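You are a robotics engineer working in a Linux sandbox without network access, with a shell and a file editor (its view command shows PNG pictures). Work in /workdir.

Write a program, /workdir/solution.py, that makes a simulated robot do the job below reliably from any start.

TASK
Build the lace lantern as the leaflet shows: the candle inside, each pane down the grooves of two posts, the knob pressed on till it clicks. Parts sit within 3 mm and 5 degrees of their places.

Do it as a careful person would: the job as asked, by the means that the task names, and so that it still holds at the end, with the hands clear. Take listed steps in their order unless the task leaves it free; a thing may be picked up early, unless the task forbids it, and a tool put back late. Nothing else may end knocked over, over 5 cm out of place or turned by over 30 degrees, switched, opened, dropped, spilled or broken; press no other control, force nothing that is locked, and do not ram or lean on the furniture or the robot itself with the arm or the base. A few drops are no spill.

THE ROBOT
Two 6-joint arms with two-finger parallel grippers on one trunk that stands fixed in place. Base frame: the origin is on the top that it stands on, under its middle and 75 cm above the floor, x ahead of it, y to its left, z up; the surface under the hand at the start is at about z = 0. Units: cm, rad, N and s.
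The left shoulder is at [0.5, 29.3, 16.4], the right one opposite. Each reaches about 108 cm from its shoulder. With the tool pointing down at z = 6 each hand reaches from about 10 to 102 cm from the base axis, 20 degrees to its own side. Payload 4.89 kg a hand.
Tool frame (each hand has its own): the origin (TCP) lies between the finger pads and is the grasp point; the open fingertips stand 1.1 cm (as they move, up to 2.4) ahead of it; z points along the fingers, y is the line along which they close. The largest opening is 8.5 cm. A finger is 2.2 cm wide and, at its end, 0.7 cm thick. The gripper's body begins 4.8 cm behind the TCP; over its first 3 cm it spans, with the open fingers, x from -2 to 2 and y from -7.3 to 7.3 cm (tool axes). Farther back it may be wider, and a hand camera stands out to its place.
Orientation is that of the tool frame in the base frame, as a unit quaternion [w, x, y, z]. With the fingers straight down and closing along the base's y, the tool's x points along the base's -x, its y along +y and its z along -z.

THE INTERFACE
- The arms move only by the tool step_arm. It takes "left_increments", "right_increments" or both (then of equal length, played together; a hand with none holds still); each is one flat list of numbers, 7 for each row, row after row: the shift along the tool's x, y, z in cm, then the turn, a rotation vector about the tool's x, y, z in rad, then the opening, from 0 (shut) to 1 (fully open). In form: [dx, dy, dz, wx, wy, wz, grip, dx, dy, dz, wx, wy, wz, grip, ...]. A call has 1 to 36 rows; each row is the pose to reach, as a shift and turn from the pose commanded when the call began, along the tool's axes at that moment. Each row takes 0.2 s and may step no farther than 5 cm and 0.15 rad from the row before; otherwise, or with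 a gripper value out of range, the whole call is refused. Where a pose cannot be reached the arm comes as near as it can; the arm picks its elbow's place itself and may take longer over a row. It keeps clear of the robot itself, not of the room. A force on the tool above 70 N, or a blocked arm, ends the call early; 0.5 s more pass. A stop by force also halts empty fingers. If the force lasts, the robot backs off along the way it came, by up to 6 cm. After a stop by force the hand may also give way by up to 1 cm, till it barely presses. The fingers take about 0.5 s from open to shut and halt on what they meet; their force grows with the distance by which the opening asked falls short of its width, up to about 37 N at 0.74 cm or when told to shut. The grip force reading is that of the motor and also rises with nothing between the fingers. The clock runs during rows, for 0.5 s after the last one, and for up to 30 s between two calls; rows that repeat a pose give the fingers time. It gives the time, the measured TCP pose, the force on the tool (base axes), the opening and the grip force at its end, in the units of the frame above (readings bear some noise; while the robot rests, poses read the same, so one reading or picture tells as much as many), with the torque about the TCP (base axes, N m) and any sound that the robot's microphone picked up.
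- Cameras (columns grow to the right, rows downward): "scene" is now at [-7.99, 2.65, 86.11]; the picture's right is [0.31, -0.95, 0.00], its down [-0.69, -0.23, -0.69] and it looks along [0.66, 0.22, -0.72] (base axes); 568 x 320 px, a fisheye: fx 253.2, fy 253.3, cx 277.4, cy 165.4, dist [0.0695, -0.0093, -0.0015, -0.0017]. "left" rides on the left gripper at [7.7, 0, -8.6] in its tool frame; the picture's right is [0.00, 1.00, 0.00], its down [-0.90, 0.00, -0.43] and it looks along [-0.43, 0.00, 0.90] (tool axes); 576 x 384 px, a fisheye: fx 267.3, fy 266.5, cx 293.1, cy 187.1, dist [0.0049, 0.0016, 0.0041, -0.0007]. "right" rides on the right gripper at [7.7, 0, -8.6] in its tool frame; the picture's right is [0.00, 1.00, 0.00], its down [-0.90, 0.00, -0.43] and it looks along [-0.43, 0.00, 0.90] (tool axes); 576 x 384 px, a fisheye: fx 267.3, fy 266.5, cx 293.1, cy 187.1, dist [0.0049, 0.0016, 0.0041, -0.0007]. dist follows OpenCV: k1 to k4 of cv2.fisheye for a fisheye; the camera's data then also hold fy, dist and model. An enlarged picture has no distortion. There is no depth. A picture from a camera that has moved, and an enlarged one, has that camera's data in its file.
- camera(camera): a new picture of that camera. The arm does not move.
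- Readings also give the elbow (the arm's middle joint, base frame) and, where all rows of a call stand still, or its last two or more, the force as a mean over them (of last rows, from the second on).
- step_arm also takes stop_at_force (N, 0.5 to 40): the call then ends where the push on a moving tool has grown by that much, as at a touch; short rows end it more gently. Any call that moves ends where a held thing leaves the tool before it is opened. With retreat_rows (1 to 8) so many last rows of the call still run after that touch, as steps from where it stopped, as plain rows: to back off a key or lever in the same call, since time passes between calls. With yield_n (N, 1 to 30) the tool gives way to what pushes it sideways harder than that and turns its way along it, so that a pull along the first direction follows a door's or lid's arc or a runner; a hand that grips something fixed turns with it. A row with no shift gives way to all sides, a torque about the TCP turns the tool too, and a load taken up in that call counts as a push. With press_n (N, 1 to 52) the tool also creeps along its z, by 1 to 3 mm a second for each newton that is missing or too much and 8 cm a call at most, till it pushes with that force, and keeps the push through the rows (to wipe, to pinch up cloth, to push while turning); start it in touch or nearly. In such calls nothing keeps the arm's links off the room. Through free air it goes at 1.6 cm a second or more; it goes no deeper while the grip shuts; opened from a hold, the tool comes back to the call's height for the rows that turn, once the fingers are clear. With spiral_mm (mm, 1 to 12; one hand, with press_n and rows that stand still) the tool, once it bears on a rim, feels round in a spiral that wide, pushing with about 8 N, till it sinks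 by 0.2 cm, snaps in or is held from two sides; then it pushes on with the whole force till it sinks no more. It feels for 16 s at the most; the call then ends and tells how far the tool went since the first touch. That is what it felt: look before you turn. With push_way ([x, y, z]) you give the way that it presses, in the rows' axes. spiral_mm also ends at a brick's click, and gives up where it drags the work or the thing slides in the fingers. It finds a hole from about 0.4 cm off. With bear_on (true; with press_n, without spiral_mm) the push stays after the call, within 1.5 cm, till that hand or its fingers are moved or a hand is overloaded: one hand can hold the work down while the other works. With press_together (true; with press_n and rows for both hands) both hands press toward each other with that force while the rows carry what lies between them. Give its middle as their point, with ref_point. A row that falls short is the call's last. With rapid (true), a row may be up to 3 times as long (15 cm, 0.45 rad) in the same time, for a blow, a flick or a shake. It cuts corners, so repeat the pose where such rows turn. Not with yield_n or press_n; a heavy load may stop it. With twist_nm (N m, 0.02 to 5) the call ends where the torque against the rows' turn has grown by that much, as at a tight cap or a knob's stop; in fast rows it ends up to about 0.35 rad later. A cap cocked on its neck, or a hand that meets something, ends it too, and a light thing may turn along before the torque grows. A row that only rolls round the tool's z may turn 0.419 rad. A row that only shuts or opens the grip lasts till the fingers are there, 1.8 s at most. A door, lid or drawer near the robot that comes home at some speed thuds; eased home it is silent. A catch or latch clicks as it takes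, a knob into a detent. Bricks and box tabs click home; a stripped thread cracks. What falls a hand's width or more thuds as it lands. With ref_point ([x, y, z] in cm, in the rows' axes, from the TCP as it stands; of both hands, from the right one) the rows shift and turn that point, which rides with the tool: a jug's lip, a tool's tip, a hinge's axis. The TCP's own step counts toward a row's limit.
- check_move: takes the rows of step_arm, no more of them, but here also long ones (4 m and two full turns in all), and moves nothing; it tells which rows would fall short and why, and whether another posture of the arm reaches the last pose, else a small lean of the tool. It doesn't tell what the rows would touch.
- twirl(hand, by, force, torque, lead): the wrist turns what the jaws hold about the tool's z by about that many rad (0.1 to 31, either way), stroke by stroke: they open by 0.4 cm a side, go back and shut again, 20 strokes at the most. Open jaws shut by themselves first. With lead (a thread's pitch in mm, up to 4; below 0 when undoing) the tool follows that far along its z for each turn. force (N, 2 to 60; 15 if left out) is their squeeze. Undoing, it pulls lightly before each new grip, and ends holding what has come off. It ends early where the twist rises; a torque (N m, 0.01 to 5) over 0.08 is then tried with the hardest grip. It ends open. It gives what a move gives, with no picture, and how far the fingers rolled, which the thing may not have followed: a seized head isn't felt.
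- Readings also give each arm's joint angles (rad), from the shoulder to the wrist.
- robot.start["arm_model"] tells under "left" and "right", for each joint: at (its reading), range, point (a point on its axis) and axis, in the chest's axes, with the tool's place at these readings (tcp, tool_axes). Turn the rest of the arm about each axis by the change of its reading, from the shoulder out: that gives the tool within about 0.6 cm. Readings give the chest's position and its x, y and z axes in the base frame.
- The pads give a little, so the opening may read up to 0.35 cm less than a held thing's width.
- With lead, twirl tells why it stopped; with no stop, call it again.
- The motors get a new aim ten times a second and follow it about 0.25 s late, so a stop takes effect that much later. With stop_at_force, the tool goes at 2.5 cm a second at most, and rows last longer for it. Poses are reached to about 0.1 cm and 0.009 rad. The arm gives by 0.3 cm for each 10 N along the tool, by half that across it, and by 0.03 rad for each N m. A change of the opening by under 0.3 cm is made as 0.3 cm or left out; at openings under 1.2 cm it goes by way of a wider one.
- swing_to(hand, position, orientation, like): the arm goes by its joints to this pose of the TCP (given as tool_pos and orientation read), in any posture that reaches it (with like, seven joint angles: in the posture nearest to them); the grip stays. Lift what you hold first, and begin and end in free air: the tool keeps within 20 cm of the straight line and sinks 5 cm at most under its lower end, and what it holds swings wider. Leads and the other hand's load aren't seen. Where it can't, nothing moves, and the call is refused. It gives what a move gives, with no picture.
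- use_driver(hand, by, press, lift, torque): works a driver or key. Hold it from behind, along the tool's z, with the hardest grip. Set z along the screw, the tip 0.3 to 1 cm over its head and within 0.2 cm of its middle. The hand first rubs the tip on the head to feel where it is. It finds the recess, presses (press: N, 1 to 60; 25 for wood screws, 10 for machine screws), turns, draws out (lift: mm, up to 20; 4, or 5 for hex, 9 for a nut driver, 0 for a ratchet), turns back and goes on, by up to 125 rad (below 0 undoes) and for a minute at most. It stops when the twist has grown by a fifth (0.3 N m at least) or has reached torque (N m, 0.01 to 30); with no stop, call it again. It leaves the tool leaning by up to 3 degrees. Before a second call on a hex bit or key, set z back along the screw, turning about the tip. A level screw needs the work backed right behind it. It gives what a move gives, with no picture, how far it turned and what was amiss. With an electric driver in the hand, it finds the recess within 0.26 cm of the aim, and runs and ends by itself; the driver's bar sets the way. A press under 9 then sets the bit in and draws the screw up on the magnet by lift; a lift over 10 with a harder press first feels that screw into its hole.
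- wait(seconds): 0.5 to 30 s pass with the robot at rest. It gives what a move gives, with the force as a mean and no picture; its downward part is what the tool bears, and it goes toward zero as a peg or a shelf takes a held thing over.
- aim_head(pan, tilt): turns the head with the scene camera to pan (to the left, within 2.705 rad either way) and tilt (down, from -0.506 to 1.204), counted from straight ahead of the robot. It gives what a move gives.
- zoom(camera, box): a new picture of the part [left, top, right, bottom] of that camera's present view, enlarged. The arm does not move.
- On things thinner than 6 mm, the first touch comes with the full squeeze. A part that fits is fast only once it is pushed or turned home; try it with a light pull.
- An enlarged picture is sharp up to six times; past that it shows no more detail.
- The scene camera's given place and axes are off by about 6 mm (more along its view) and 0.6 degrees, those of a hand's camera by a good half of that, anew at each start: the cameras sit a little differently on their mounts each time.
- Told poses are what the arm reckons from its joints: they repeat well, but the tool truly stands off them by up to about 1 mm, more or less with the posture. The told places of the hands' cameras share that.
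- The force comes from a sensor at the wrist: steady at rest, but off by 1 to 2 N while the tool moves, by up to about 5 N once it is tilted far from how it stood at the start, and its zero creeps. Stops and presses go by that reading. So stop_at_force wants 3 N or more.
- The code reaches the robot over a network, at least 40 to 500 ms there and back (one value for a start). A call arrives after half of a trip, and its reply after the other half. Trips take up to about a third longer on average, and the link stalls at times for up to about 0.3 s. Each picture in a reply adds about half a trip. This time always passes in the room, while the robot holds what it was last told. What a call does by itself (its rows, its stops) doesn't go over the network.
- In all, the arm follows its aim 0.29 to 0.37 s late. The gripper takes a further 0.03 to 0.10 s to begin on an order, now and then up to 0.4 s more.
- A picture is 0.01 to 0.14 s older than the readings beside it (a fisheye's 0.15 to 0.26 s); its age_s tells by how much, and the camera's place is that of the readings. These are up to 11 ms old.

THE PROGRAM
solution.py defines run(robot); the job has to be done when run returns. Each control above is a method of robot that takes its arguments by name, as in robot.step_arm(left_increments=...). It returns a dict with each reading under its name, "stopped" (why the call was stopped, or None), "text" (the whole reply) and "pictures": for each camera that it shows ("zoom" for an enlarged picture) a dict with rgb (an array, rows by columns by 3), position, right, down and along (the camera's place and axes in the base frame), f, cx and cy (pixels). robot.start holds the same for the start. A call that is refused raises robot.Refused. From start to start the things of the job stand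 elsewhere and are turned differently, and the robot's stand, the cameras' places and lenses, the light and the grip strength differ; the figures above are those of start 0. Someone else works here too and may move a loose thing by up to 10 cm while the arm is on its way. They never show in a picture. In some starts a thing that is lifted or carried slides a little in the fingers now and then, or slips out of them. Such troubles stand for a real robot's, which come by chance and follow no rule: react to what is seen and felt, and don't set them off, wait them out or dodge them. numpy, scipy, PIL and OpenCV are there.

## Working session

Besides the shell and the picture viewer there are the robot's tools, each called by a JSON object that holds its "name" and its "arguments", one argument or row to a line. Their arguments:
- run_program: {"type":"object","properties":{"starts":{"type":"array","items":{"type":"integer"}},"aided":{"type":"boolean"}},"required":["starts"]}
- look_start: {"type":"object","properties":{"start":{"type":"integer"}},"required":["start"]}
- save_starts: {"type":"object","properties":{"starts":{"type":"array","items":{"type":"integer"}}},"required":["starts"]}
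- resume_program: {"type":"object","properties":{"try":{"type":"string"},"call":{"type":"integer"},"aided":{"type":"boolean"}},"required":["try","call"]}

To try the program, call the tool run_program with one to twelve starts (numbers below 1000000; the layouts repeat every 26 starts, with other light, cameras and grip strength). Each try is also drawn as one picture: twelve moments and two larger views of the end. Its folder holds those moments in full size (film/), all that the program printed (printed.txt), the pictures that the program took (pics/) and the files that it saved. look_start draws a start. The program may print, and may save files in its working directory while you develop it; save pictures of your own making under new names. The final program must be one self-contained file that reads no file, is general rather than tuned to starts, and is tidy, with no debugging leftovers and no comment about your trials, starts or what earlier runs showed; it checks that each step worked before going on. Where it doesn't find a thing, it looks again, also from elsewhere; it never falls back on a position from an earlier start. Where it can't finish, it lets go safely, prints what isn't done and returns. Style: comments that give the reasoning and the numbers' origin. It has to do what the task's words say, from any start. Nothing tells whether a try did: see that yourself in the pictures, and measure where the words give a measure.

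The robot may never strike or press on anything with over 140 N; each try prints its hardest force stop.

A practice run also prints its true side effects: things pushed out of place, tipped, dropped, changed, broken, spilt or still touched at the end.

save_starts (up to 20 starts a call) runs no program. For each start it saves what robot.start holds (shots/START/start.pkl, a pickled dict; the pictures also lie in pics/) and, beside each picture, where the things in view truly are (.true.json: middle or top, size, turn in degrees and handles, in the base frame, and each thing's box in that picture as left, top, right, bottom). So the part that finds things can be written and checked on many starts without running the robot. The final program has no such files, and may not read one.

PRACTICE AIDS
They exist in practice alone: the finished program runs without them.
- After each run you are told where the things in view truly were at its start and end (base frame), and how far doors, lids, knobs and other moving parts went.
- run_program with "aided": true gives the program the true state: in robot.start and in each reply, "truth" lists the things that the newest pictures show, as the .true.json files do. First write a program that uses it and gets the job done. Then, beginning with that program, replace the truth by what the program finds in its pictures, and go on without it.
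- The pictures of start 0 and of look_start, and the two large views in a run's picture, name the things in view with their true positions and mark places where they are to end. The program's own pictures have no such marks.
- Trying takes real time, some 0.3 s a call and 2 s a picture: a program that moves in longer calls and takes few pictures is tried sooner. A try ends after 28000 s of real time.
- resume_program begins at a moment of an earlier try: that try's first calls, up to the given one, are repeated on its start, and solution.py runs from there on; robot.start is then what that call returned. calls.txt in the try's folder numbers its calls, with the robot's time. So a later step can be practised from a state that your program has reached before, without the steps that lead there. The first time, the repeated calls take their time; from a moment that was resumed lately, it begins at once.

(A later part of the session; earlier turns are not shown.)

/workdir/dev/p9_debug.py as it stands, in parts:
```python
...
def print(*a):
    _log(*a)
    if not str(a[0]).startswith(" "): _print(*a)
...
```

```bash
cd /workdir/runs/038_start153; ls | grep -v "^L[0-9]\|^state" | tr '\n' ' '; grep -E "touched|pushed|basex|deliver" log.txt | sed -E 's/ col [0-9.-]+//; s/\[[-0-9. ]+\] -> /-> /' | cut -c1-130 | awk '/basex/{ if (++n%3==0) print; next} {print}' | head -70
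```

```text
calls.txt film film.png log.txt pics printed.txt solution.py   53.4 c43 deliver cup right to base width 4.76 [30.48 -4.03 4.41 yaw -124.5 tilt 0.0]
  60.1 c46   low_up#26 p31 basex1 fit 0.74 d [-0.05 -0.17  0.  ] -> [30.51 -4.20 0.00 yaw 25.4 tilt 0.0]
  68.8 c51    touched cup proud 0.02 aside (0, 0) force [ 0.5 -0.6  1.4]
  92.9 c68 deliver candle right to base width 3.76 [30.10 -4.01 6.16 yaw -124.7 tilt 14.3]
 101.3 c73   low_up#34 p36 basex2 fit 0.68 d [-0.02 -0.02  0.  ] -> [30.19 -3.90 0.00 yaw 25.4 tilt 0.0]
 111.1 c78    touched candle proud 0.13 aside (0, 0) force [-0.1 -0.3  1.8]
 132.2 c91 deliver post right to base width 1.8 [23.27 -1.44 12.79 yaw -64.6 tilt 0.0]
 134.7 c94   low_up#42 p41 basex3 fit 0.71 d [ 0.01 -0.04  0.  ] -> [30.22 -3.95 0.00 yaw 25.3 tilt 0.0]
 144.7 c99    touched post proud 0.09 aside (0, 0) force [ 0.1 -1.   0.8]
 164.7 c112 deliver post right to base width 1.8 [32.69 2.96 12.79 yaw -64.7 tilt 0.0]
 167.1 c115   low_up#50 p46 basex4 fit 0.63 d [0.02 0.03 0.  ] -> [30.21 -3.93 0.00 yaw 25.2 tilt 0.0]
 176.0 c120    touched post proud 1.29 aside (0, 0) force [-0.4 -0.5 -1.1]
 183.6 c124    touched post proud 0.07 aside (0, 0) force [ 0.1 -0.5  0.8]
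 187.4 c127   low_up#55 p49 basex5 fit 0.63 d [-0.02 -0.01  0.  ] -> [30.22 -3.95 0.00 yaw 25.3 tilt 0.0]
 202.9 c137 deliver post right to base width 1.8 [27.74 -10.88 12.79 yaw -64.7 tilt 0.0]
 218.5 c145    touched post proud 0.07 aside (0, 0) force [-0.7 -0.4  0.3]
 222.3 c148   low_up#63 p54 basex6 fit 0.68 d [0.01 0.   0.  ] -> [30.22 -3.93 0.00 yaw 25.3 tilt 0.0]
 239.3 c158 deliver post right to base width 1.8 [37.14 -6.41 12.79 yaw -154.7 tilt 0.0]
 259.6 c168    touched post proud 0.14 aside (0, 0) force [-0.2 -1.1  0.8]
 263.5 c171   low_up#71 p59 basex7 fit 0.61 d [-0.02 -0.01  0.  ] -> [30.16 -3.93 0.00 yaw 25.3 tilt 0.0]
 283.8 c181 deliver pane right to base width 0.28 [34.86 -1.72 12.68 yaw 115.3 tilt 0.0]
 308.1 c191    touched pane proud 0.12 aside (0, 0) force [ 0.  -1.6  1.6]
 311.8 c194   low_up#79 p64 basex8 fit 0.58 d [0.03 0.01 0.  ] -> [30.19 -3.88 0.00 yaw 25.4 tilt 0.0]
 329.8 c204 deliver pane right to base width 0.28 [25.49 -6.11 12.68 yaw 115.4 tilt 0.0]
 353.2 c214    touched pane proud 0.14 aside (0, 0) force [-0.2 -0.9  1.7]
 356.8 c217   low_up#87 p69 basex9 fit 0.58 d [ 0.02 -0.04  0.  ] -> [30.24 -3.92 0.00 yaw 25.4 tilt 0.0]
 373.6 c227 deliver pane right to base width 0.28 [28.01 0.78 12.68 yaw -154.6 tilt 0.0]
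 398.6 c237    touched pane proud 0.09 aside (0, 0) force [ 0.4 -0.8 -0.5]
 402.3 c240   low_up#95 p74 basex10 fit 0.56 d [0.01 0.02 0.  ] -> [30.18 -3.92 0.00 yaw 25.2 tilt 0.0]
 419.4 c250 deliver pane right to base width 0.28 [32.39 -8.62 12.68 yaw -154.8 tilt 0.0]
 443.4 c260    touched pane proud 0.08 aside (0, 0) force [ 0.2 -0.3  0.6]
 447.1 c263   low_up#103 p79 basex11 fit 0.52 d [ 0.   -0.05  0.  ] -> [30.20 -3.94 0.00 yaw 25.3 tilt 0.0]
 460.8 c273 deliver frame right to base width 2.6 [32.43 -8.64 16.68 yaw -154.7 tilt 0.0]
 475.7 c281    touched frame proud 0.12 aside (0, 0) force [-0.3 -0.9 -0.3]
 478.8 c284   low_up#111 p84 basex12 fit 0.52 d [0.02 0.06 0.  ] -> [30.15 -3.88 0.00 yaw 25.5 tilt 0.0]
 493.4 c294 deliver roof right to base width 2.56 [30.15 -3.88 21.10 yaw -109.5 tilt 0.0]
 510.0 c302    touched roof proud 0.16 aside (0, 0) force [-1.   0.   1.5]
 513.5 c305   low_up#119 p89 basex13 fit 0.46 d [0.   0.01 0.  ] -> [30.13 -3.90 0.00 yaw 25.4 tilt 0.0]
 527.9 c315 deliver knob right to base width 2.76 [30.27 -3.70 23.46 yaw -124.6 tilt 14.3]
 541.6 c323    touched knob proud 0.34 aside (0, 0) force [-0.1 -0.3  1.6]
```

```bash
cd /workdir/runs/038_start153; sed -n '/deliver cup/,/deliver candle/p' log.txt | cut -c1-150; sed -n '47,56p' calls.txt | cut -c1-250; cd ..; echo; for d in 03[5-8]_*; do python3 - $d <<'EOF'
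import re,sys,numpy as np
P=[np.array([float(m[1]),float(m[2])]) for m in re.finditer(r'basex\d+ fit .*-> \[(\S+) (\S+)',open(sys.argv[1]+'/log.txt').read())]
P=np.array(P[1:]); d=np.linalg.norm(np.diff(P,axis=0),axis=1)
if d.max()>0.25: print(sys.argv[1],d.argmax(),d.max().round(2))
EOF
done
```

```text
  53.4 c43 deliver cup right to base width 4.76 [30.48 -4.03 4.41 yaw -124.5 tilt 0.0]
  60.1 c46   e_held#25 p31 cupx1 fit 0.64 col 0.94 d [-0.01  0.02 -0.04] [ 0. -2. -0.] -> [30.44 -4.03 6.19 yaw -34.5 tilt 0.1]
  60.1 c46   low_up#26 p31 basex1 fit 0.74 col 0.78 d [-0.05 -0.17  0.  ] [ 0.  0. -3.] -> [30.51 -4.20 0.00 yaw 25.4 tilt 0.0]
  64.4 c49   e_held#27 p32 cupx1 fit 0.62 col 0.94 d [ 0.01 -0.    0.  ] [-0.  1. -0.] -> [30.52 -4.20 3.18 yaw -34.5 tilt 0.1]
  64.4 c49   low_up#28 p32 basex1 fit 0.70 col 0.72 d [ 0.03 -0.    0.  ] [ 0.  0. -1.] -> [30.54 -4.19 0.00 yaw 25.3 tilt 0.0]
  68.8 c51    touched cup proud 0.02 aside (0, 0) force [ 0.5 -0.6  1.4]
  71.8 c54   low_up#29 p33 basex2 fit 0.71 col 0.82 d [-0.18  0.44  0.  ] [ 0.  0. -0.] -> [30.19 -3.87 0.00 yaw 25.3 tilt 0.0]
  71.8 c54   low_up#30 p33 cupx1 fit 0.67 col 0.94 d [0.   0.01 0.04] [ 1. -2.  0.] -> [30.19 -3.85 1.69 yaw -34.7 tilt 0.1]
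  71.8 c54    confirm cup fit 0.67 True col 0.94
  71.8 c54 STATE candle
  71.8 c54 fetch candle right [9.90 30.21 3.76 yaw -60.0 tilt 14.3]
  79.9 c59   anding#31 p34 candlex1 fit 0.70 col 0.93 d [ 0.13 -0.1   0.05] [0. 0. 0.] -> [9.95 30.25 0.05 yaw 0.0 tilt 0.0]
  84.7 c64   anding#32 p35 candlex1 fit 0.61 col 0.71 d [ 0.01 -0.02  0.07] [0. 0. 0.] -> [9.96 30.23 0.07 yaw 0.0 tilt 0.0]
  92.9 c68 deliver candle right to base width 3.76 [30.10 -4.01 6.16 yaw -124.7 tilt 14.3]
47 63.1 s step_arm
48 64.4 s step_arm
49 64.7 s zoom
50 66.4 s step_arm
51 68.8 s step_arm
52 70.1 s step_arm
53 71.8 s step_arm
54 72.1 s zoom
55 73.2 s check_move
56 74.7 s step_arm

035_start116 0 43.86
036_start119 0 0.45
038_start145 0 0.91
038_start152 0 0.25
038_start153 2 0.47
```

{"name": "run_program", "arguments": {
  "starts": [154,155,156,157,158,159,160,161,162,163,164,165]
}}

```text
start 154: the program ran to its end; ended at 560 s after 353 calls; force stops 0; side effects: none; picture: runs/039_start154/film.png
truly, at the start (base frame, cm): lantern base middle [27.1, -8.1, 1.1], turned -73.0 degrees; candle cup middle [3.0, 15.4, 0.9], turned -26.0 degrees; flameless candle middle [7.8, -15.5, 3.2], turned 89.0 degrees; corner post middle [14.5, 12.1, 8.0], turned -64.0 degrees; lace pane middle [19.2, -27.5, 6.6], turned -98.0 degrees; corner post middle [19.8, 14.7, 8.0], turned 26.0 degrees; lace pane middle [23.7, -28.2, 6.6], turned -98.0 degrees; corner post middle [17.1, 6.7, 8.0], turned -64.0 degrees; lace pane middle [28.1, -28.8, 6.6], turned -98.0 degrees; corner post middle [22.5, 9.3, 8.0], turned -154.0 degrees; lace pane middle [32.6, -29.4, 6.6], turned -98.0 degrees; top frame middle [34.6, 13.1, 0.6], turned -79.0 degrees; lantern roof middle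 [48.8, -38.3, 3.5], turned 48.0 degrees; roof knob middle [26.1, -47.5, 1.6], turned 92.0 degrees; leaflet middle [55.0, -0.7, 13.3], turned -82.0 degrees; pane rack middle [25.9, -28.5, 1.5], turned -98.0 degrees
truly, at the end (base frame, cm): lantern base middle [27.1, -8.1, 1.1], turned -73.0 degrees; lace pane middle [32.2, -6.6, 8.2], turned -73.0 degrees; corner post middle [23.6, -14.6, 8.0], turned 16.0 degrees; lace pane middle [22.2, -9.6, 8.2], turned -73.0 degrees; corner post middle [20.7, -4.6, 8.0], turned -74.0 degrees; lace pane middle [28.7, -13.1, 8.2], turned -163.0 degrees; corner post middle [30.7, -1.7, 8.0], turned -163.0 degrees; lace pane middle [25.7, -3.2, 8.2], turned -163.0 degrees; top frame middle [27.2, -8.2, 14.8], turned -73.0 degrees; lantern roof middle [27.2, -8.1, 18.1], turned 106.0 degrees; roof knob middle [27.2, -8.1, 22.2], turned 164.0 degrees; leaflet middle [55.0, -0.7, 13.3], turned -82.0 degrees; post board middle [18.5, 10.6, 1.1], turned -64.0 degrees; pane rack middle [26.0, -28.5, 1.5], turned -98.0 degrees
Trying again: the roof left the fingers.
The lantern is built, and the knob has clicked.
END real 613 cpu 68 pics 101

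start 155: the program ran to its end; ended at 502 s after 338 calls; force stops 0; side effects: none; picture: runs/039_start155/film.png
truly, at the start (base frame, cm): lantern base middle [23.4, -4.2, 1.1], turned -79.0 degrees; candle cup middle [-8.2, 20.3, 0.9], turned -53.0 degrees; corner post middle [11.3, 20.2, 8.0], turned -90.0 degrees; lace pane middle [7.5, -12.3, 6.6], turned -108.0 degrees; corner post middle [17.3, 20.1, 8.0], turned 0.0 degrees; lace pane middle [11.6, -13.7, 6.6], turned -108.0 degrees; corner post middle [11.3, 14.2, 8.0], turned -90.0 degrees; lace pane middle [14.4, -18.8, 6.6], turned -108.0 degrees; corner post middle [17.3, 14.1, 8.0], turned 180.0 degrees; lace pane middle [19.0, -19.4, 6.6], turned -108.0 degrees; top frame middle [31.1, 16.6, 0.6], turned -79.0 degrees; lantern roof middle [33.4, -37.7, 3.5], turned 100.0 degrees; roof knob middle [42.4, -23.6, 1.6], turned 64.0 degrees; leaflet middle [54.1, 0.5, 13.3], turned -80.0 degrees
truly, at the end (base frame, cm): lantern base middle [23.4, -4.2, 1.1], turned -79.0 degrees; candle cup middle [23.5, -4.2, 2.5], turned -8.0 degrees; flameless candle middle [23.5, -4.3, 5.6], turned -57.0 degrees; corner post middle [17.3, -0.1, 8.0], turned -79.0 degrees; lace pane middle [28.6, -3.3, 8.2], turned -79.0 degrees; corner post middle [19.3, -10.3, 8.0], turned 12.0 degrees; lace pane middle [18.3, -5.3, 8.2], turned -79.0 degrees; corner post middle [29.6, -8.3, 8.0], turned 101.0 degrees; lace pane middle [22.4, 0.9, 8.2], turned -169.0 degrees; corner post middle [27.6, 1.9, 8.0], turned -169.0 degrees; lace pane middle [24.4, -9.3, 8.2], turned -169.0 degrees; top frame middle [23.5, -4.2, 14.8], turned -79.0 degrees; lantern roof middle [23.4, -4.2, 18.1],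 turned -169.0 degrees; roof knob middle [23.4, -4.2, 22.2], turned 104.0 degrees; pane rack middle [12.9, -16.9, 1.5], turned -108.0 degrees; leaflet middle [54.1, 0.5, 13.3], turned -80.0 degrees
Trying again: the right arm stopped short (None).
The lantern is built, and the knob has clicked.
END real 567 cpu 63 pics 98

start 156: the program ran to its end; ended at 701 s after 442 calls; force stops 0; side effects: none; picture: runs/039_start156/film.png
truly, at the start (base frame, cm): lantern base middle [30.0, -4.9, 1.1], turned -59.0 degrees; candle cup middle [21.5, 34.7, 0.9], turned -117.0 degrees; flameless candle middle [12.3, 28.4, 3.2], turned 175.0 degrees; corner post middle [11.4, 8.7, 8.0], turned -55.0 degrees; lace pane middle [27.3, -31.8, 6.6], turned -54.0 degrees; corner post middle [16.3, 12.2, 8.0], turned 35.0 degrees; lace pane middle [30.9, -29.2, 6.6], turned -54.0 degrees; corner post middle [14.8, 3.8, 8.0], turned -55.0 degrees; lace pane middle [34.6, -26.5, 6.6], turned -54.0 degrees; corner post middle [19.7, 7.2, 8.0], turned -145.0 degrees; lace pane middle [38.2, -23.9, 6.6], turned -54.0 degrees; top frame middle [38.2, 16.6, 0.6], turned -79.0 degrees; lantern roof middle [49.1, -40.3, 3.5], turned -32.0 degrees; roof knob middle [20.9, -14.7, 1.6], turned -156.0 degrees; leaflet middle [58.4, 5.2, 13.3], turned -80.0 degrees; pane rack middle [32.8, -27.8, 1.5], turned -54.0 degrees
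truly, at the end (base frame, cm): lantern base middle [30.0, -4.9, 1.1], turned -59.0 degrees; flameless candle middle [29.9, -5.0, 5.6], turned 146.0 degrees; corner post middle [37.1, -6.7, 8.0], turned 122.0 degrees; corner post middle [28.2, -12.0, 8.0], turned 31.0 degrees; lace pane middle [27.4, -0.5, 8.2], turned 31.0 degrees; corner post middle [22.9, -3.1, 8.0], turned -59.0 degrees; lace pane middle [25.5, -7.6, 8.2], turned -59.0 degrees; corner post middle [31.8, 2.2, 8.0], turned -149.0 degrees; lace pane middle [34.4, -2.2, 8.2], turned -59.0 degrees; top frame middle [30.1, -4.9, 14.8], turned -59.0 degrees; lantern roof middle [30.0, -5.0, 18.1], turned 121.0 degrees; roof knob middle [30.0, -5.0, 22.2], turned -155.0 degrees; leaflet middle [58.4, 5.2, 13.3], turned -80.0 degrees; post board middle [15.6, 8.0, 1.1], turned -55.0 degrees; pane rack middle [32.8, -27.8, 1.5], turned -54.0 degrees
Trying again: the roof left the fingers.
The lantern is built, and the knob has clicked.
END real 769 cpu 101 pics 142

start 157: the program ran to its end; ended at 561 s after 323 calls; force stops 0; side effects: none; picture: runs/039_start157/film.png
truly, at the start (base frame, cm): lantern base middle [30.5, -4.2, 1.1], turned -79.0 degrees; candle cup middle [13.4, 29.4, 0.9], turned -164.0 degrees; flameless candle middle [7.1, 22.5, 3.2], turned 37.0 degrees; corner post middle [14.0, 12.2, 8.0], turned -97.0 degrees; lace pane middle [26.4, -23.7, 6.6], turned -81.0 degrees; corner post middle [20.0, 11.5, 8.0], turned -7.0 degrees; lace pane middle [30.8, -23.0, 6.6], turned -81.0 degrees; corner post middle [13.3, 6.2, 8.0], turned -97.0 degrees; lace pane middle [35.3, -22.3, 6.6], turned -81.0 degrees; corner post middle [19.2, 5.5, 8.0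], turned 173.0 degrees; lace pane middle [39.7, -21.6, 6.6], turned -81.0 degrees; top frame middle [37.9, 21.9, 0.6], turned -63.0 degrees; lantern roof middle [43.7, -36.6, 3.5], turned -149.0 degrees; roof knob middle [15.1, -26.6, 1.6], turned -10.0 degrees; leaflet middle [60.2, -1.3, 13.3], turned -80.0 degrees; pane rack middle [33.0, -22.6, 1.5], turned -81.0 degrees
truly, at the end (base frame, cm): lantern base middle [30.5, -4.2, 1.1], turned -79.0 degrees; candle cup middle [30.4, -4.3, 2.5], turned 118.0 degrees; flameless candle middle [30.5, -4.2, 5.6], turned -12.0 degrees; corner post middle [36.6, -8.3, 8.0], turned 100.0 degrees; lace pane middle [31.5, -9.3, 8.2], turned 11.0 degrees; corner post middle [26.4, -10.3, 8.0], turned 11.0 degrees; lace pane middle [29.5, 0.9, 8.2], turned 11.0 degrees; corner post middle [24.4, -0.1, 8.0], turned -79.0 degrees; lace pane middle [25.5, -5.2, 8.2], turned -79.0 degrees; corner post middle [34.6, 1.9, 8.0], turned -169.0 degrees; lace pane middle [35.7, -3.2, 8.2], turned -79.0 degrees; top frame middle [30.5, -4.2, 14.8], turned -79.0 degrees; lantern roof middle [30.5, -4.2, 18.1], turned -79.0 degrees; roof knob middle [30.5, -4.2, 22.2], turned 1.0 degrees; pane rack middle [33.1, -22.6, 1.5], turned -81.0 degrees; leaflet middle [60.2, -1.3, 13.3], turned -80.0 degrees
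The lantern is built, and the knob has clicked.
END real 610 cpu 61 pics 91

start 158: the program ran to its end; ended at 569 s after 326 calls; force stops 0; side effects: none; picture: runs/039_start158/film.png
truly, at the start (base frame, cm): lantern base middle [30.5, -11.3, 1.1], turned -79.0 degrees; candle cup middle [24.2, 26.6, 0.9], turned 2.0 degrees; flameless candle middle [12.9, 27.2, 3.2], turned 18.0 degrees; corner post middle [16.6, 12.0, 8.0], turned -107.0 degrees; lace pane middle [26.5, -30.1, 6.6], turned -79.0 degrees; corner post middle [22.3, 10.3, 8.0], turned -17.0 degrees; lace pane middle [30.9, -29.3, 6.6], turned -79.0 degrees; corner post middle [14.8, 6.3, 8.0], turned -107.0 degrees; lace pane middle [35.3, -28.4, 6.6], turned -79.0 degrees; corner post middle [20.6, 4.5, 8.0], turned 163.0 degrees; lace pane middle [39.7, -27.6, 6.6], turned -79.0 degrees; top frame middle [39.4, 11.0, 0.6], turned -77.0 degrees; lantern roof middle [32.4, -54.4, 3.5], turned -127.0 degrees; roof knob middle [7.9, -17.0, 1.6], turned -172.0 degrees; leaflet middle [62.2, -13.8, 13.3], turned -75.0 degrees
truly, at the end (base frame, cm): lantern base middle [30.5, -11.3, 1.1], turned -79.0 degrees; candle cup middle [30.5, -11.3, 2.5], turned -17.0 degrees; flameless candle middle [30.4, -11.3, 5.6], turned -31.0 degrees; corner post middle [26.4, -17.4, 8.0], turned 11.0 degrees; lace pane middle [31.6, -16.4, 8.2], turned -169.0 degrees; corner post middle [24.4, -7.2, 8.0], turned -79.0 degrees; lace pane middle [29.6, -6.1, 8.2], turned 11.0 degrees; corner post middle [34.7, -5.2, 8.0], turned -169.0 degrees; lace pane middle [25.5, -12.3, 8.2], turned -79.0 degrees; corner post middle [36.6, -15.4, 8.0], turned 101.0 degrees; lace pane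 middle [35.7, -10.3, 8.2], turned -79.0 degrees; top frame middle [30.5, -11.3, 14.8], turned -79.0 degrees; lantern roof middle [30.5, -11.3, 18.1], turned -79.0 degrees; roof knob middle [30.5, -11.3, 22.2], turned 169.0 degrees; pane rack middle [33.1, -28.9, 1.5], turned -79.0 degrees; leaflet middle [62.2, -13.8, 13.3], turned -75.0 degrees
The lantern is built, and the knob has clicked.
END real 602 cpu 63 pics 91

start 159: the program ran to its end; ended at 474 s after 322 calls; force stops 0; side effects: none; picture: runs/039_start159/film.png
truly, at the start (base frame, cm): lantern base middle [7.7, -15.7, 1.1], turned 48.0 degrees; candle cup middle [0.8, 23.6, 0.9], turned -62.0 degrees; flameless candle middle [21.6, -3.6, 3.2], turned -98.0 degrees; corner post middle [13.4, 14.6, 8.0], turned -77.0 degrees; lace pane middle [22.7, -29.8, 6.6], turned -70.0 degrees; corner post middle [19.2, 15.9, 8.0], turned 13.0 degrees; lace pane middle [26.9, -28.3, 6.6], turned -70.0 degrees; corner post middle [14.7, 8.7, 8.0], turned -77.0 degrees; lace pane middle [31.2, -26.7, 6.6], turned -70.0 degrees; corner post middle [20.6, 10.1, 8.0], turned -167.0 degrees; lace pane middle [35.4, -25.1, 6.6], turned -70.0 degrees; top frame middle [30.7, 17.3, 0.6], turned -85.0 degrees; lantern roof middle [35.7, -47.0, 3.5], turned 88.0 degrees; roof knob middle [38.6, -18.6, 1.6], turned -121.0 degrees; leaflet middle [54.1, 3.3, 13.3], turned -78.0 degrees; pane rack middle [29.1, -27.5, 1.5], turned -70.0 degrees
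truly, at the end (base frame, cm): lantern base middle [7.7, -15.7, 1.1], turned 48.0 degrees; candle cup middle [7.6, -15.7, 2.5], turned -45.0 degrees; flameless candle middle [7.7, -15.7, 5.6], turned -110.0 degrees; corner post middle [0.3, -16.1, 8.0], turned -42.0 degrees; lace pane middle [3.8, -12.2, 8.2], turned -132.0 degrees; corner post middle [8.0, -23.1, 8.0], turned 48.0 degrees; lace pane middle [11.5, -19.1, 8.2], turned -132.0 degrees; corner post middle [7.3, -8.4, 8.0], turned -132.0 degrees; lace pane middle [11.1, -11.9, 8.2], turned -42.0 degrees; corner post middle [15.0, -15.4, 8.0], turned 138.0 degrees; lace pane middle [4.2, -19.5, 8.2], turned -43.0 degrees; top frame middle [7.7, -15.7, 14.8], turned -133.0 degrees; lantern roof middle [7.6, -15.8, 18.1], turned 47.0 degrees; roof knob middle [7.6, -15.8, 22.2], turned -134.0 degrees; pane rack middle [29.1, -27.4, 1.5], turned -69.0 degrees
The lantern is built, and the knob has clicked.
END real 557 cpu 59 pics 92

start 160: the program ran to its end; ended at 496 s after 340 calls; force stops 0; side effects: none; picture: runs/039_start160/film.png
truly, at the start (base frame, cm): lantern base middle [32.4, -2.4, 1.1], turned -59.0 degrees; candle cup middle [13.1, 30.1, 0.9], turned -93.0 degrees; flameless candle middle [28.6, 16.3, 3.2], turned -16.0 degrees; corner post middle [9.9, 11.2, 8.0], turned -73.0 degrees; lace pane middle [24.5, -19.1, 6.6], turned -110.0 degrees; corner post middle [15.6, 13.0, 8.0], turned 17.0 degrees; lace pane middle [28.7, -20.6, 6.6], turned -110.0 degrees; corner post middle [11.7, 5.5, 8.0], turned -73.0 degrees; lace pane middle [33.0, -22.1, 6.6], turned -110.0 degrees; corner post middle [17.4, 7.3, 8.0], turned -163.0 degrees; lace pane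 middle [37.2, -23.6, 6.6], turned -110.0 degrees; top frame middle [42.9, 24.2, 0.6], turned -36.0 degrees; lantern roof middle [53.6, -39.0, 3.5], turned -158.0 degrees; roof knob middle [23.8, -32.4, 1.6], turned -117.0 degrees; leaflet middle [58.4, -7.2, 13.3], turned -65.0 degrees
truly, at the end (base frame, cm): lantern base middle [32.4, -2.4, 1.1], turned -59.0 degrees; candle cup middle [32.4, -2.4, 2.5], turned 171.0 degrees; corner post middle [39.5, -4.2, 8.0], turned 121.0 degrees; lace pane middle [35.1, -6.9, 8.2], turned -150.0 degrees; corner post middle [30.6, -9.5, 8.0], turned 31.0 degrees; lace pane middle [29.7, 2.1, 8.2], turned -149.0 degrees; corner post middle [25.3, -0.6, 8.0], turned -59.0 degrees; lace pane middle [36.8, 0.3, 8.2], turned -60.0 degrees; corner post middle [34.2, 4.8, 8.0], turned -149.0 degrees; lace pane middle [27.8, -5.1, 8.2], turned -59.0 degrees; top frame middle [32.4, -2.3, 14.8], turned -59.0 degrees; lantern roof middle [32.4, -2.3, 18.1], turned -149.0 degrees; roof knob middle [32.4, -2.3, 22.2], turned -86.0 degrees; post board middle [13.8, 9.3, 1.1], turned -72.0 degrees; leaflet middle [58.4, -7.2, 13.3], turned -65.0 degrees; pane rack middle [30.9, -21.4, 1.5], turned -110.0 degrees
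Trying again: the cup isn't where it was.
The lantern is built, and the knob has clicked.
END real 569 cpu 63 pics 98

start 161: the program ran to its end; ended at 585 s after 321 calls; force stops 0; side effects: none; picture: runs/039_start161/film.png
truly, at the start (base frame, cm): lantern base middle [34.1, -14.8, 1.1], turned -79.0 degrees; candle cup middle [11.5, 19.9, 0.9], turned 119.0 degrees; flameless candle middle [13.9, -7.1, 3.2], turned 17.0 degrees; corner post middle [22.3, 5.6, 8.0], turned -76.0 degrees; lace pane middle [32.6, -40.1, 6.6], turned -66.0 degrees; corner post middle [28.1, 7.0, 8.0], turned 14.0 degrees; lace pane middle [36.7, -38.2, 6.6], turned -66.0 degrees; corner post middle [23.7, -0.2, 8.0], turned -76.0 degrees; lace pane middle [40.8, -36.4, 6.6], turned -66.0 degrees; corner post middle [29.6, 1.2, 8.0], turned -166.0 degrees; lace pane middle [44.9, -34.5, 6.6], turned -66.0 degrees; top frame middle [41.7, 6.0, 0.6], turned -79.0 degrees; lantern roof middle [55.2, -49.9, 3.5], turned 58.0 degrees; roof knob middle [38.5, -52.0, 1.6], turned -124.0 degrees; leaflet middle [62.0, -9.5, 13.3], turned -77.0 degrees; pane rack middle [38.8, -37.3, 1.5], turned -66.0 degrees
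truly, at the end (base frame, cm): lantern base middle [34.1, -14.8, 1.1], turned -79.0 degrees; candle cup middle [34.0, -14.9, 2.5], turned 70.0 degrees; flameless candle middle [34.0, -14.8, 5.6], turned -2.0 degrees; corner post middle [40.2, -18.9, 8.0], turned 101.0 degrees; lace pane middle [29.0, -15.7, 8.2], turned -79.0 degrees; corner post middle [30.0, -20.9, 8.0], turned 11.0 degrees; lace pane middle [39.1, -13.8, 8.2], turned -79.0 degrees; corner post middle [28.0, -10.7, 8.0], turned -79.0 degrees; lace pane middle [35.1, -19.8, 8.2], turned 11.0 degrees; corner post middle [38.2, -8.7, 8.0], turned -169.0 degrees; lace pane middle [33.1, -9.7, 8.2], turned 11.0 degrees; top frame middle [34.1, -14.7, 14.8], turned -79.0 degrees; lantern roof middle [34.1, -14.8, 18.1], turned 101.0 degrees; roof knob middle [34.1, -14.8, 22.2], turned -53.0 degrees; leaflet middle [62.0, -9.5, 13.3], turned -77.0 degrees; post board middle [26.0, 3.4, 1.1], turned -76.0 degrees
The lantern is built, and the knob has clicked.
END real 626 cpu 62 pics 93

start 162: the program ran to its end; ended at 545 s after 349 calls; force stops 0; side effects: none; picture: runs/039_start162/film.png
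truly, at the start (base frame, cm): lantern base middle [17.1, -19.0, 1.1], turned -3.0 degrees; candle cup middle [9.3, 3.8, 0.9], turned 158.0 degrees; flameless candle middle [45.8, 26.7, 3.2], turned 77.0 degrees; corner post middle [23.4, 4.3, 8.0], turned -67.0 degrees; lace pane middle [31.5, -34.3, 6.6], turned -46.0 degrees; corner post middle [28.9, 6.7, 8.0], turned 23.0 degrees; lace pane middle [34.7, -31.1, 6.6], turned -46.0 degrees; corner post middle [25.7, -1.2, 8.0], turned -67.0 degrees; lace pane middle [38.0, -28.0, 6.6], turned -46.0 degrees; corner post middle [31.3, 1.2, 8.0], turned -157.0 degrees; lace pane middle [41.2, -24.9, 6.6], turned -46.0 degrees; top frame middle [39.5, 9.6, 0.6], turned -75.0 degrees; lantern roof middle [30.1, -59.0, 3.5], turned -42.0 degrees; roof knob middle [33.9, -46.0, 1.6], turned 24.0 degrees; leaflet middle [61.5, -9.4, 13.3], turned -87.0 degrees; post board middle [27.3, 2.7, 1.1], turned -67.0 degrees
truly, at the end (base frame, cm): lantern base middle [17.1, -19.0, 1.1], turned -3.0 degrees; candle cup middle [17.1, -19.1, 2.5], turned 2.0 degrees; flameless candle middle [17.1, -19.1, 5.6], turned 13.0 degrees; corner post middle [22.1, -24.5, 8.0], turned 87.0 degrees; lace pane middle [16.9, -24.3, 8.2], turned -3.0 degrees; corner post middle [11.7, -24.0, 8.0], turned -3.0 degrees; lace pane middle [17.3, -13.9, 8.2], turned -3.0 degrees; corner post middle [12.1, -13.6, 8.0], turned -93.0 degrees; lace pane middle [22.3, -19.3, 8.2], turned -93.0 degrees; corner post middle [22.6, -14.1, 8.0], turned 178.0 degrees; lace pane middle [11.9, -18.8, 8.2], turned -92.0 degrees; top frame middle [17.1, -19.1, 14.8], turned -93.0 degrees; lantern roof middle [17.1, -19.1, 18.1], turned -3.0 degrees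; roof knob middle [17.1, -19.1, 22.2], turned 22.0 degrees; pane rack middle [36.4, -29.6, 1.5], turned -46.0 degrees; post board middle [27.3, 2.8, 1.1], turned -67.0 degrees
The lantern is built, and the knob has clicked.
END real 618 cpu 71 pics 95

start 163: the program ran to its end; ended at 554 s after 325 calls; force stops 0; side effects: none; picture: runs/039_start163/film.png
truly, at the start (base frame, cm): lantern base middle [30.5, -4.2, 1.1], turned -79.0 degrees; candle cup middle [16.8, 29.5, 0.9], turned 104.0 degrees; flameless candle middle [13.3, -10.3, 3.2], turned 18.0 degrees; corner post middle [18.9, 16.1, 8.0], turned -59.0 degrees; lace pane middle [27.7, -25.4, 6.6], turned -76.0 degrees; corner post middle [24.1, 19.2, 8.0], turned 31.0 degrees; lace pane middle [32.1, -24.3, 6.6], turned -76.0 degrees; corner post middle [22.0, 11.0, 8.0], turned -59.0 degrees; lace pane middle [36.5, -23.2, 6.6], turned -76.0 degrees; corner post middle [27.2, 14.1, 8.0], turned -149.0 degrees; lace pane middle [40.8, -22.1, 6.6], turned -76.0 degrees; top frame middle [36.5, 30.2, 0.6], turned -110.0 degrees; lantern roof middle [39.3, -44.1, 3.5], turned -144.0 degrees; roof knob middle [8.9, -22.4, 1.6], turned -167.0 degrees; leaflet middle [59.9, 0.8, 13.3], turned -74.0 degrees; pane rack middle [34.3, -23.8, 1.5], turned -76.0 degrees
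truly, at the end (base frame, cm): lantern base middle [30.5, -4.2, 1.1], turned -79.0 degrees; candle cup middle [30.5, -4.3, 2.5], turned 85.0 degrees; flameless candle middle [30.5, -4.2, 5.6], turned -1.0 degrees; corner post middle [36.6, -8.3, 8.0], turned 102.0 degrees; lace pane middle [31.5, -9.4, 8.2], turned 11.0 degrees; corner post middle [26.4, -10.3, 8.0], turned 11.0 degrees; lace pane middle [29.6, 0.9, 8.2], turned 11.0 degrees; corner post middle [24.4, -0.1, 8.0], turned -79.0 degrees; lace pane middle [25.5, -5.2, 8.2], turned -79.0 degrees; corner post middle [34.6, 1.9, 8.0], turned -169.0 degrees; lace pane middle [35.6, -3.2, 8.2], turned -79.0 degrees; top frame middle [30.5, -4.2, 14.8], turned -169.0 degrees; lantern roof middle [30.5, -4.3, 18.1], turned -79.0 degrees; roof knob middle [30.5, -4.3, 22.2], turned -125.0 degrees; leaflet middle [59.9, 0.8, 13.3], turned -74.0 degrees; pane rack middle [34.3, -23.8, 1.5], turned -76.0 degrees
The lantern is built, and the knob has clicked.
END real 605 cpu 63 pics 91

start 164: the program ran to its end; ended at 606 s after 328 calls; force stops 0; side effects: none; picture: runs/039_start164/film.png
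truly, at the start (base frame, cm): lantern base middle [19.6, -19.0, 1.1], turned 117.0 degrees; candle cup middle [26.4, 21.0, 0.9], turned 163.0 degrees; flameless candle middle [12.2, 9.7, 3.2], turned 70.0 degrees; corner post middle [25.0, 3.5, 8.0], turned -77.0 degrees; lace pane middle [29.2, -31.5, 6.6], turned -89.0 degrees; corner post middle [30.8, 4.8, 8.0], turned 13.0 degrees; lace pane middle [33.7, -31.4, 6.6], turned -89.0 degrees; corner post middle [26.3, -2.4, 8.0], turned -77.0 degrees; lace pane middle [38.2, -31.3, 6.6], turned -89.0 degrees; corner post middle [32.1, -1.1, 8.0], turned -167.0 degrees; lace pane middle [42.7, -31.3, 6.6], turned -89.0 degrees; top frame middle [41.7, 6.0, 0.6], turned -79.0 degrees; lantern roof middle [42.5, -52.4, 3.5], turned -82.0 degrees; roof knob middle [27.6, -41.9, 1.6], turned -76.0 degrees; leaflet middle [62.7, -13.5, 13.3], turned -84.0 degrees; post board middle [28.6, 1.2, 1.1], turned -77.0 degrees
truly, at the end (base frame, cm): lantern base middle [19.6, -19.0, 1.1], turned 117.0 degrees; candle cup middle [19.5, -19.1, 2.5], turned 124.0 degrees; flameless candle middle [19.5, -19.1, 5.6], turned 67.0 degrees; corner post middle [26.6, -21.3, 8.0], turned 118.0 degrees; lace pane middle [24.2, -16.7, 8.2], turned -63.0 degrees; corner post middle [17.3, -26.0, 8.0], turned 27.0 degrees; lace pane middle [14.9, -21.4, 8.2], turned -63.0 degrees; corner post middle [12.6, -16.8, 8.0], turned -62.0 degrees; lace pane middle [17.2, -14.4, 8.2], turned -153.0 degrees; corner post middle [21.8, -12.0, 8.0], turned -153.0 degrees; lace pane middle [21.9, -23.6, 8.2], turned -153.0 degrees; top frame middle [19.6, -19.1, 14.8], turned -63.0 degrees; lantern roof middle [19.6, -19.1, 18.1], turned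 -153.0 degrees; roof knob middle [19.6, -19.1, 22.2], turned -79.0 degrees; pane rack middle [35.9, -31.4, 1.5], turned -89.0 degrees; post board middle [28.6, 1.2, 1.1], turned -78.0 degrees
The lantern is built, and the knob has clicked.
END real 623 cpu 59 pics 92

start 165: the program ran to its end; ended at 690 s after 337 calls; force stops 0; side effects: none; picture: runs/039_start165/film.png
truly, at the start (base frame, cm): lantern base middle [30.5, -11.3, 1.1], turned -79.0 degrees; candle cup middle [25.9, 33.9, 0.9], turned -158.0 degrees; flameless candle middle [7.9, 27.5, 3.2], turned -157.0 degrees; corner post middle [15.1, 9.2, 8.0], turned -81.0 degrees; lace pane middle [24.0, -37.5, 6.6], turned -57.0 degrees; corner post middle [21.0, 10.1, 8.0], turned 9.0 degrees; lace pane middle [27.8, -35.1, 6.6], turned -57.0 degrees; corner post middle [16.0, 3.3, 8.0], turned -81.0 degrees; lace pane middle [31.5, -32.6, 6.6], turned -57.0 degrees; corner post middle [21.9, 4.2, 8.0], turned -171.0 degrees; lace pane middle [35.3, -30.2, 6.6], turned -57.0 degrees; top frame middle [39.4, 21.7, 0.6], turned 31.0 degrees; lantern roof middle [43.6, -42.5, 3.5], turned 70.0 degrees; roof knob middle [19.7, -48.0, 1.6], turned -13.0 degrees; leaflet middle [53.5, -8.8, 13.3], turned -88.0 degrees; pane rack middle [29.6, -33.9, 1.5], turned -57.0 degrees
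truly, at the end (base frame, cm): lantern base middle [30.5, -11.3, 1.1], turned -79.0 degrees; candle cup middle [30.5, -11.3, 2.5], turned -176.0 degrees; flameless candle middle [30.6, -11.4, 5.6], turned -146.0 degrees; corner post middle [34.6, -5.2, 8.0], turned -168.0 degrees; lace pane middle [25.4, -12.3, 8.2], turned 101.0 degrees; corner post middle [26.4, -17.4, 8.0], turned 11.0 degrees; lace pane middle [35.6, -10.2, 8.2], turned -79.0 degrees; corner post middle [24.4, -7.2, 8.0], turned -79.0 degrees; lace pane middle [31.6, -16.4, 8.2], turned 11.0 degrees; corner post middle [36.6, -15.4, 8.0], turned 101.0 degrees; lace pane middle [29.6, -6.2, 8.2], turned 11.0 degrees; top frame middle [30.5, -11.3, 14.8], turned 11.0 degrees; lantern roof middle [30.5, -11.2, 18.1], turned 102.0 degrees; roof knob middle [30.5, -11.2, 22.2], turned 58.0 degrees; leaflet middle [53.5, -8.8, 13.3], turned -88.0 degrees; post board middle [18.5, 6.7, 1.1], turned -81.0 degrees
The lantern is built, and the knob has clicked.
END real 653 cpu 63 pics 91
```

```bash
cd /workdir/runs/039_start155; sed -n '/STATE candle/,/deliver candle/p' log.txt | cut -c1-210; echo; cd ../039_start156; sed -n '/slipped/,/confirm roof/p' log.txt | cut -c1-150 | head -50
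```

```text
  77.7 c68 STATE candle
  77.7 c68 fetch candle right [16.70 37.32 3.75 yaw -30.0 tilt 28.6]
  86.5 c73   anding#30 p40 candlex1 fit 0.70 col 0.71 d [ 0.09 -0.03  0.17] [0. 0. 0.] -> [16.47 37.47 0.17 yaw 0.0 tilt 0.0]
  88.5 c76   anding#31 p41 candlex1 fit 0.64 col 0.60 d [ 0.   -0.05  0.08] [0. 0. 0.] -> [16.48 37.42 0.08 yaw 0.0 tilt 0.0]
  95.1 c80   EXTRA {'right hand out of reach, approached as far as the arm can': "row 2 (row 2: the arm would meet the robot's body; short by 0.7 cm and 0.0 rad)"}
  95.1 c80 Trying again: the right arm stopped short (None).
  95.1 c80 STATE candle
  95.1 c80 deliver candle right to base width 3.8 [23.81 -4.38 6.15 yaw -19.0 tilt 28.6]

 525.6 c339    slipped, width 0.0
 525.6 c339 Trying again: the roof left the fingers.
 529.2 c344    seek roof close 1 fit 0.00 [58.43 -9.67 1.93 yaw -3.5 tilt 23.6] False
 537.4 c348    seek roof close 2 fit 0.21 [56.76 -8.79 6.92 yaw -175.4 tilt 20.5] [62.51 -6.63 1.41 yaw 103.1 tilt 10.7]
 547.3 c352    seek roof close 2 fit 0.23 [56.90 -8.86 5.92 yaw 81.0 tilt 35.1] [61.79 -12.87 1.16 yaw -10.2 tilt 14.5]
 554.7 c356    seek roof close 2 fit 0.18 [60.48 -11.40 3.97 yaw 137.5 tilt 44.5] [61.55 -9.83 1.71 yaw -87.8 tilt 15.3]
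 562.7 c360    seek roof close 1 fit 0.00 [56.67 -5.24 1.54 yaw 103.9 tilt 22.1] False
 567.2 c364    seek roof close 2 fit 0.28 [56.99 -3.56 3.14 yaw -53.2 tilt 34.0] [56.10 -0.71 0.65 yaw 7.7 tilt 4.2]
 575.2 c368    seek roof close 2 fit 0.24 [56.02 -0.23 2.13 yaw 9.6 tilt 29.8] [55.59 1.82 0.78 yaw -75.4 tilt 11.0]
 582.7 c372    seek roof close 2 fit 0.23 [57.64 -1.82 2.37 yaw 106.3 tilt 25.5] [56.17 3.04 1.75 yaw 118.0 tilt 19.5]
 589.6 c376    seek roof close 1 fit 0.00 [58.57 -11.27 5.25 yaw 82.8 tilt 44.0] False
 595.5 c380    seek roof close 2 fit 0.20 [57.24 -8.97 5.96 yaw -149.4 tilt 9.7] [58.25 -5.25 0.20 yaw 131.0 tilt 11.9]
 601.8 c384    seek roof close 2 fit 0.24 [57.55 -5.78 5.83 yaw 50.6 tilt 45.1] [57.21 -3.50 2.10 yaw -67.2 tilt 31.6]
 609.4 c388    seek roof close 2 fit 0.26 [59.89 -9.11 2.45 yaw -84.8 tilt 33.4] [63.59 -9.87 1.05 yaw -89.1 tilt 23.7]
 615.8 c392    seek roof close 1 fit 0.00 [49.84 -36.42 0.47 yaw 150.9 tilt 8.7] False
 621.5 c396    seek roof close 2 fit 0.76 [49.52 -37.01 0.20 yaw -26.2 tilt 2.0] [49.64 -37.07 0.13 yaw 63.0 tilt 0.1]
 621.5 c396 SOUGHT roof [49.64 -37.07 0.13 yaw 63.0 tilt 0.1] true tilt 0 middle [ 49.64 -37.08   3.63] looks 34
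 621.5 c396   sought#136
 621.5 c396   sought#137
 621.5 c396 STATE roof
 621.5 c396 fetch roof right [49.64 -37.07 6.60 yaw 63.0 tilt 0.0]
 628.2 c399   anding#138 p134 roofx1 fit 0.78 col 0.95 d [-0.06  0.03  0.03] [0. 0. 0.] -> [49.58 -37.11 0.03 yaw 63.0 tilt 0.0]
 630.6 c402   anding#139 p135 roofx1 fit 0.72 col 0.94 d [-0.01  0.01  0.01] [ 0. -0. -0.] -> [49.57 -37.11 0.01 yaw 63.0 tilt 0.0]
 637.9 c406 deliver roof right to base width 2.59 [30.05 -4.94 21.10 yaw -148.7 tilt 0.0]
 647.7 c411   e_held#140 p136 roofx1 fit 0.70 col 0.70 d [-0.05  0.01 -0.04] [-2.  1. -0.] -> [34.37 -2.29 19.58 yaw -148.9 tilt 0.3]
 647.7 c411   low_up#141 p136 basex12 fit 0.68 col 0.24 d [ 0.01 -0.02  0.  ] [ 0.  0. -2.] -> [30.07 -4.95 0.00 yaw 31.2 tilt 0.0]
 653.3 c414   e_held#142 p137 roofx1 fit 0.74 col 0.64 d [ 0.   -0.01  0.  ] [ 0. -1.  0.] -> [30.03 -5.05 16.50 yaw -148.9 tilt 0.1]
 653.3 c414   low_up#143 p137 basex12 fit 0.46 col 0.67 d [-0.03  0.01  0.  ] [0. 0. 0.] -> [30.04 -4.96 0.00 yaw 31.2 tilt 0.0]
 658.5 c416    touched roof proud 0.16 aside (0, 0) force [-0.7  1.   0.6]
 661.8 c419   low_up#144 p138 basex13 fit 0.49 col 0.58 d [ 0.02 -0.    0.  ] [ 0.  0. -1.] -> [30.06 -4.95 0.00 yaw 31.1 tilt 0.0]
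 661.8 c419   low_up#145 p138 roofx1 fit 0.70 col 0.85 d [-0.04 -0.06  0.16] [-3.  0. -0.] -> [30.02 -5.02 14.66 yaw -148.9 tilt 0.2]
 661.8 c419    confirm roof fit 0.70 True col 0.85
```

```bash
cd /workdir/dev; cat t_sk.py | cut -c1-240; ls /workdir/runs/039_start156/seek*; sed -n '/fetch roof/,/slipped/p' /workdir/runs/039_start156/log.txt | cut -c1-150 | head -8; grep -h "leaflet" /workdir/runs/039_start156/log.txt | cut -c1-150 | tail -6
```

```text
exec(open('/workdir/dev/rp.py').read())
import sys
def load(f):
    room,piece,lost,views=U(open('/workdir/runs/'+f,'rb')).load()
    for v in views: v.smooth=cv2.GaussianBlur(v.rgb.astype(np.float32),(0,0),0.8)
    return room,piece,lost,views
if __name__=='__main__':
  ims=[]
  for f in sys.argv[1:]:
    room,piece,lost,views=load(f); kind=piece.kind; others=room.others([piece])
    close=[v for v in views if v.fisheye is None][-2:]
    looks=[(v,unexplained(v,kind,others,room.area)) for v in close]
    H=tumbled_hunches(kind,looks,relief(others),piece.middle()[:2],room.area,np.random.default_rng(0))
    for name,test in (('up',lambda T:tilt_of(T)<0.8),('rest',lambda T:tilt_of(T)>=0.8),('all',lambda T:True)):
        G=[Piece(kind,T) for T in H if test(T)]
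        if not G: continue
        t=time.time(); fit,T=likeliest(G,close,others,np.random.default_rng(0)); g=Piece(kind,T); print(f,name,len(G),f'{fit:.2f}',fmt(T),g.middle(),f'{time.time()-t:.1f}s')
    ims+=[draw(v,[g],others) for v in close]
  grid(ims,'m1',4,400)
/workdir/runs/039_start156/seek_396.pkl
 506.0 c326 fetch roof right [49.16 -40.19 6.60 yaw 147.6 tilt 0.0]
 510.3 c329   anding#134 p104 roofx1 fit 0.80 col 0.95 d [-0.06 -0.05  0.05] [0. 0. 1.] -> [49.17 -40.27 0.05 yaw 57.7 tilt 0.0]
 512.8 c332   anding#135 p105 roofx1 fit 0.78 col 0.94 d [-0.02  0.    0.06] [0. 0. 0.] -> [49.16 -40.28 0.06 yaw 57.7 tilt 0.0]
 519.9 c336 deliver roof right to base width 2.59 [30.05 -4.94 21.10 yaw -148.7 tilt 0.0]
 523.9 c338   STOP stopped in row 15 (right hand): the held thing left the tool; the commanded pose is now the measured one
 523.9 c338   EXTRA {'heard': 'thud'}
 525.6 c339    slipped, width 0.0
 621.5 c396 fetch roof right [49.64 -37.07 6.60 yaw 63.0 tilt 0.0]
  33.7 c42    try leaflet left fit 0.50 plain False at [68.14 15.67]
  44.0 c50   anding#33 p41 leafletx1 fit 0.16 col 0.10 d [-2.07  1.4  -0.01] [  0.   0. 221.] -> [70.29 14.38 -0.01 yaw -164.2 tilt 0.0]
  44.0 c50    try leaflet right fit 0.16 plain True at [70.29 14.38]
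  44.0 c51   anding#34 p42 leafletx1 fit 0.48 col 0.63 d [-4.34 -1.54 -0.01] [ 0.  0. -4.] -> [58.82 9.02 -0.01 yaw 100.4 tilt 0.0]
  44.0 c52   anding#35 p43 leafletx1 fit 0.48 col 0.56 d [-0.24  0.01 -0.  ] [ 0.  0. -0.] -> [58.85 8.79 -0.00 yaw 100.4 tilt 0.0]
  44.0 c52    try leaflet right fit 0.48 plain True at [58.85  8.79]
```

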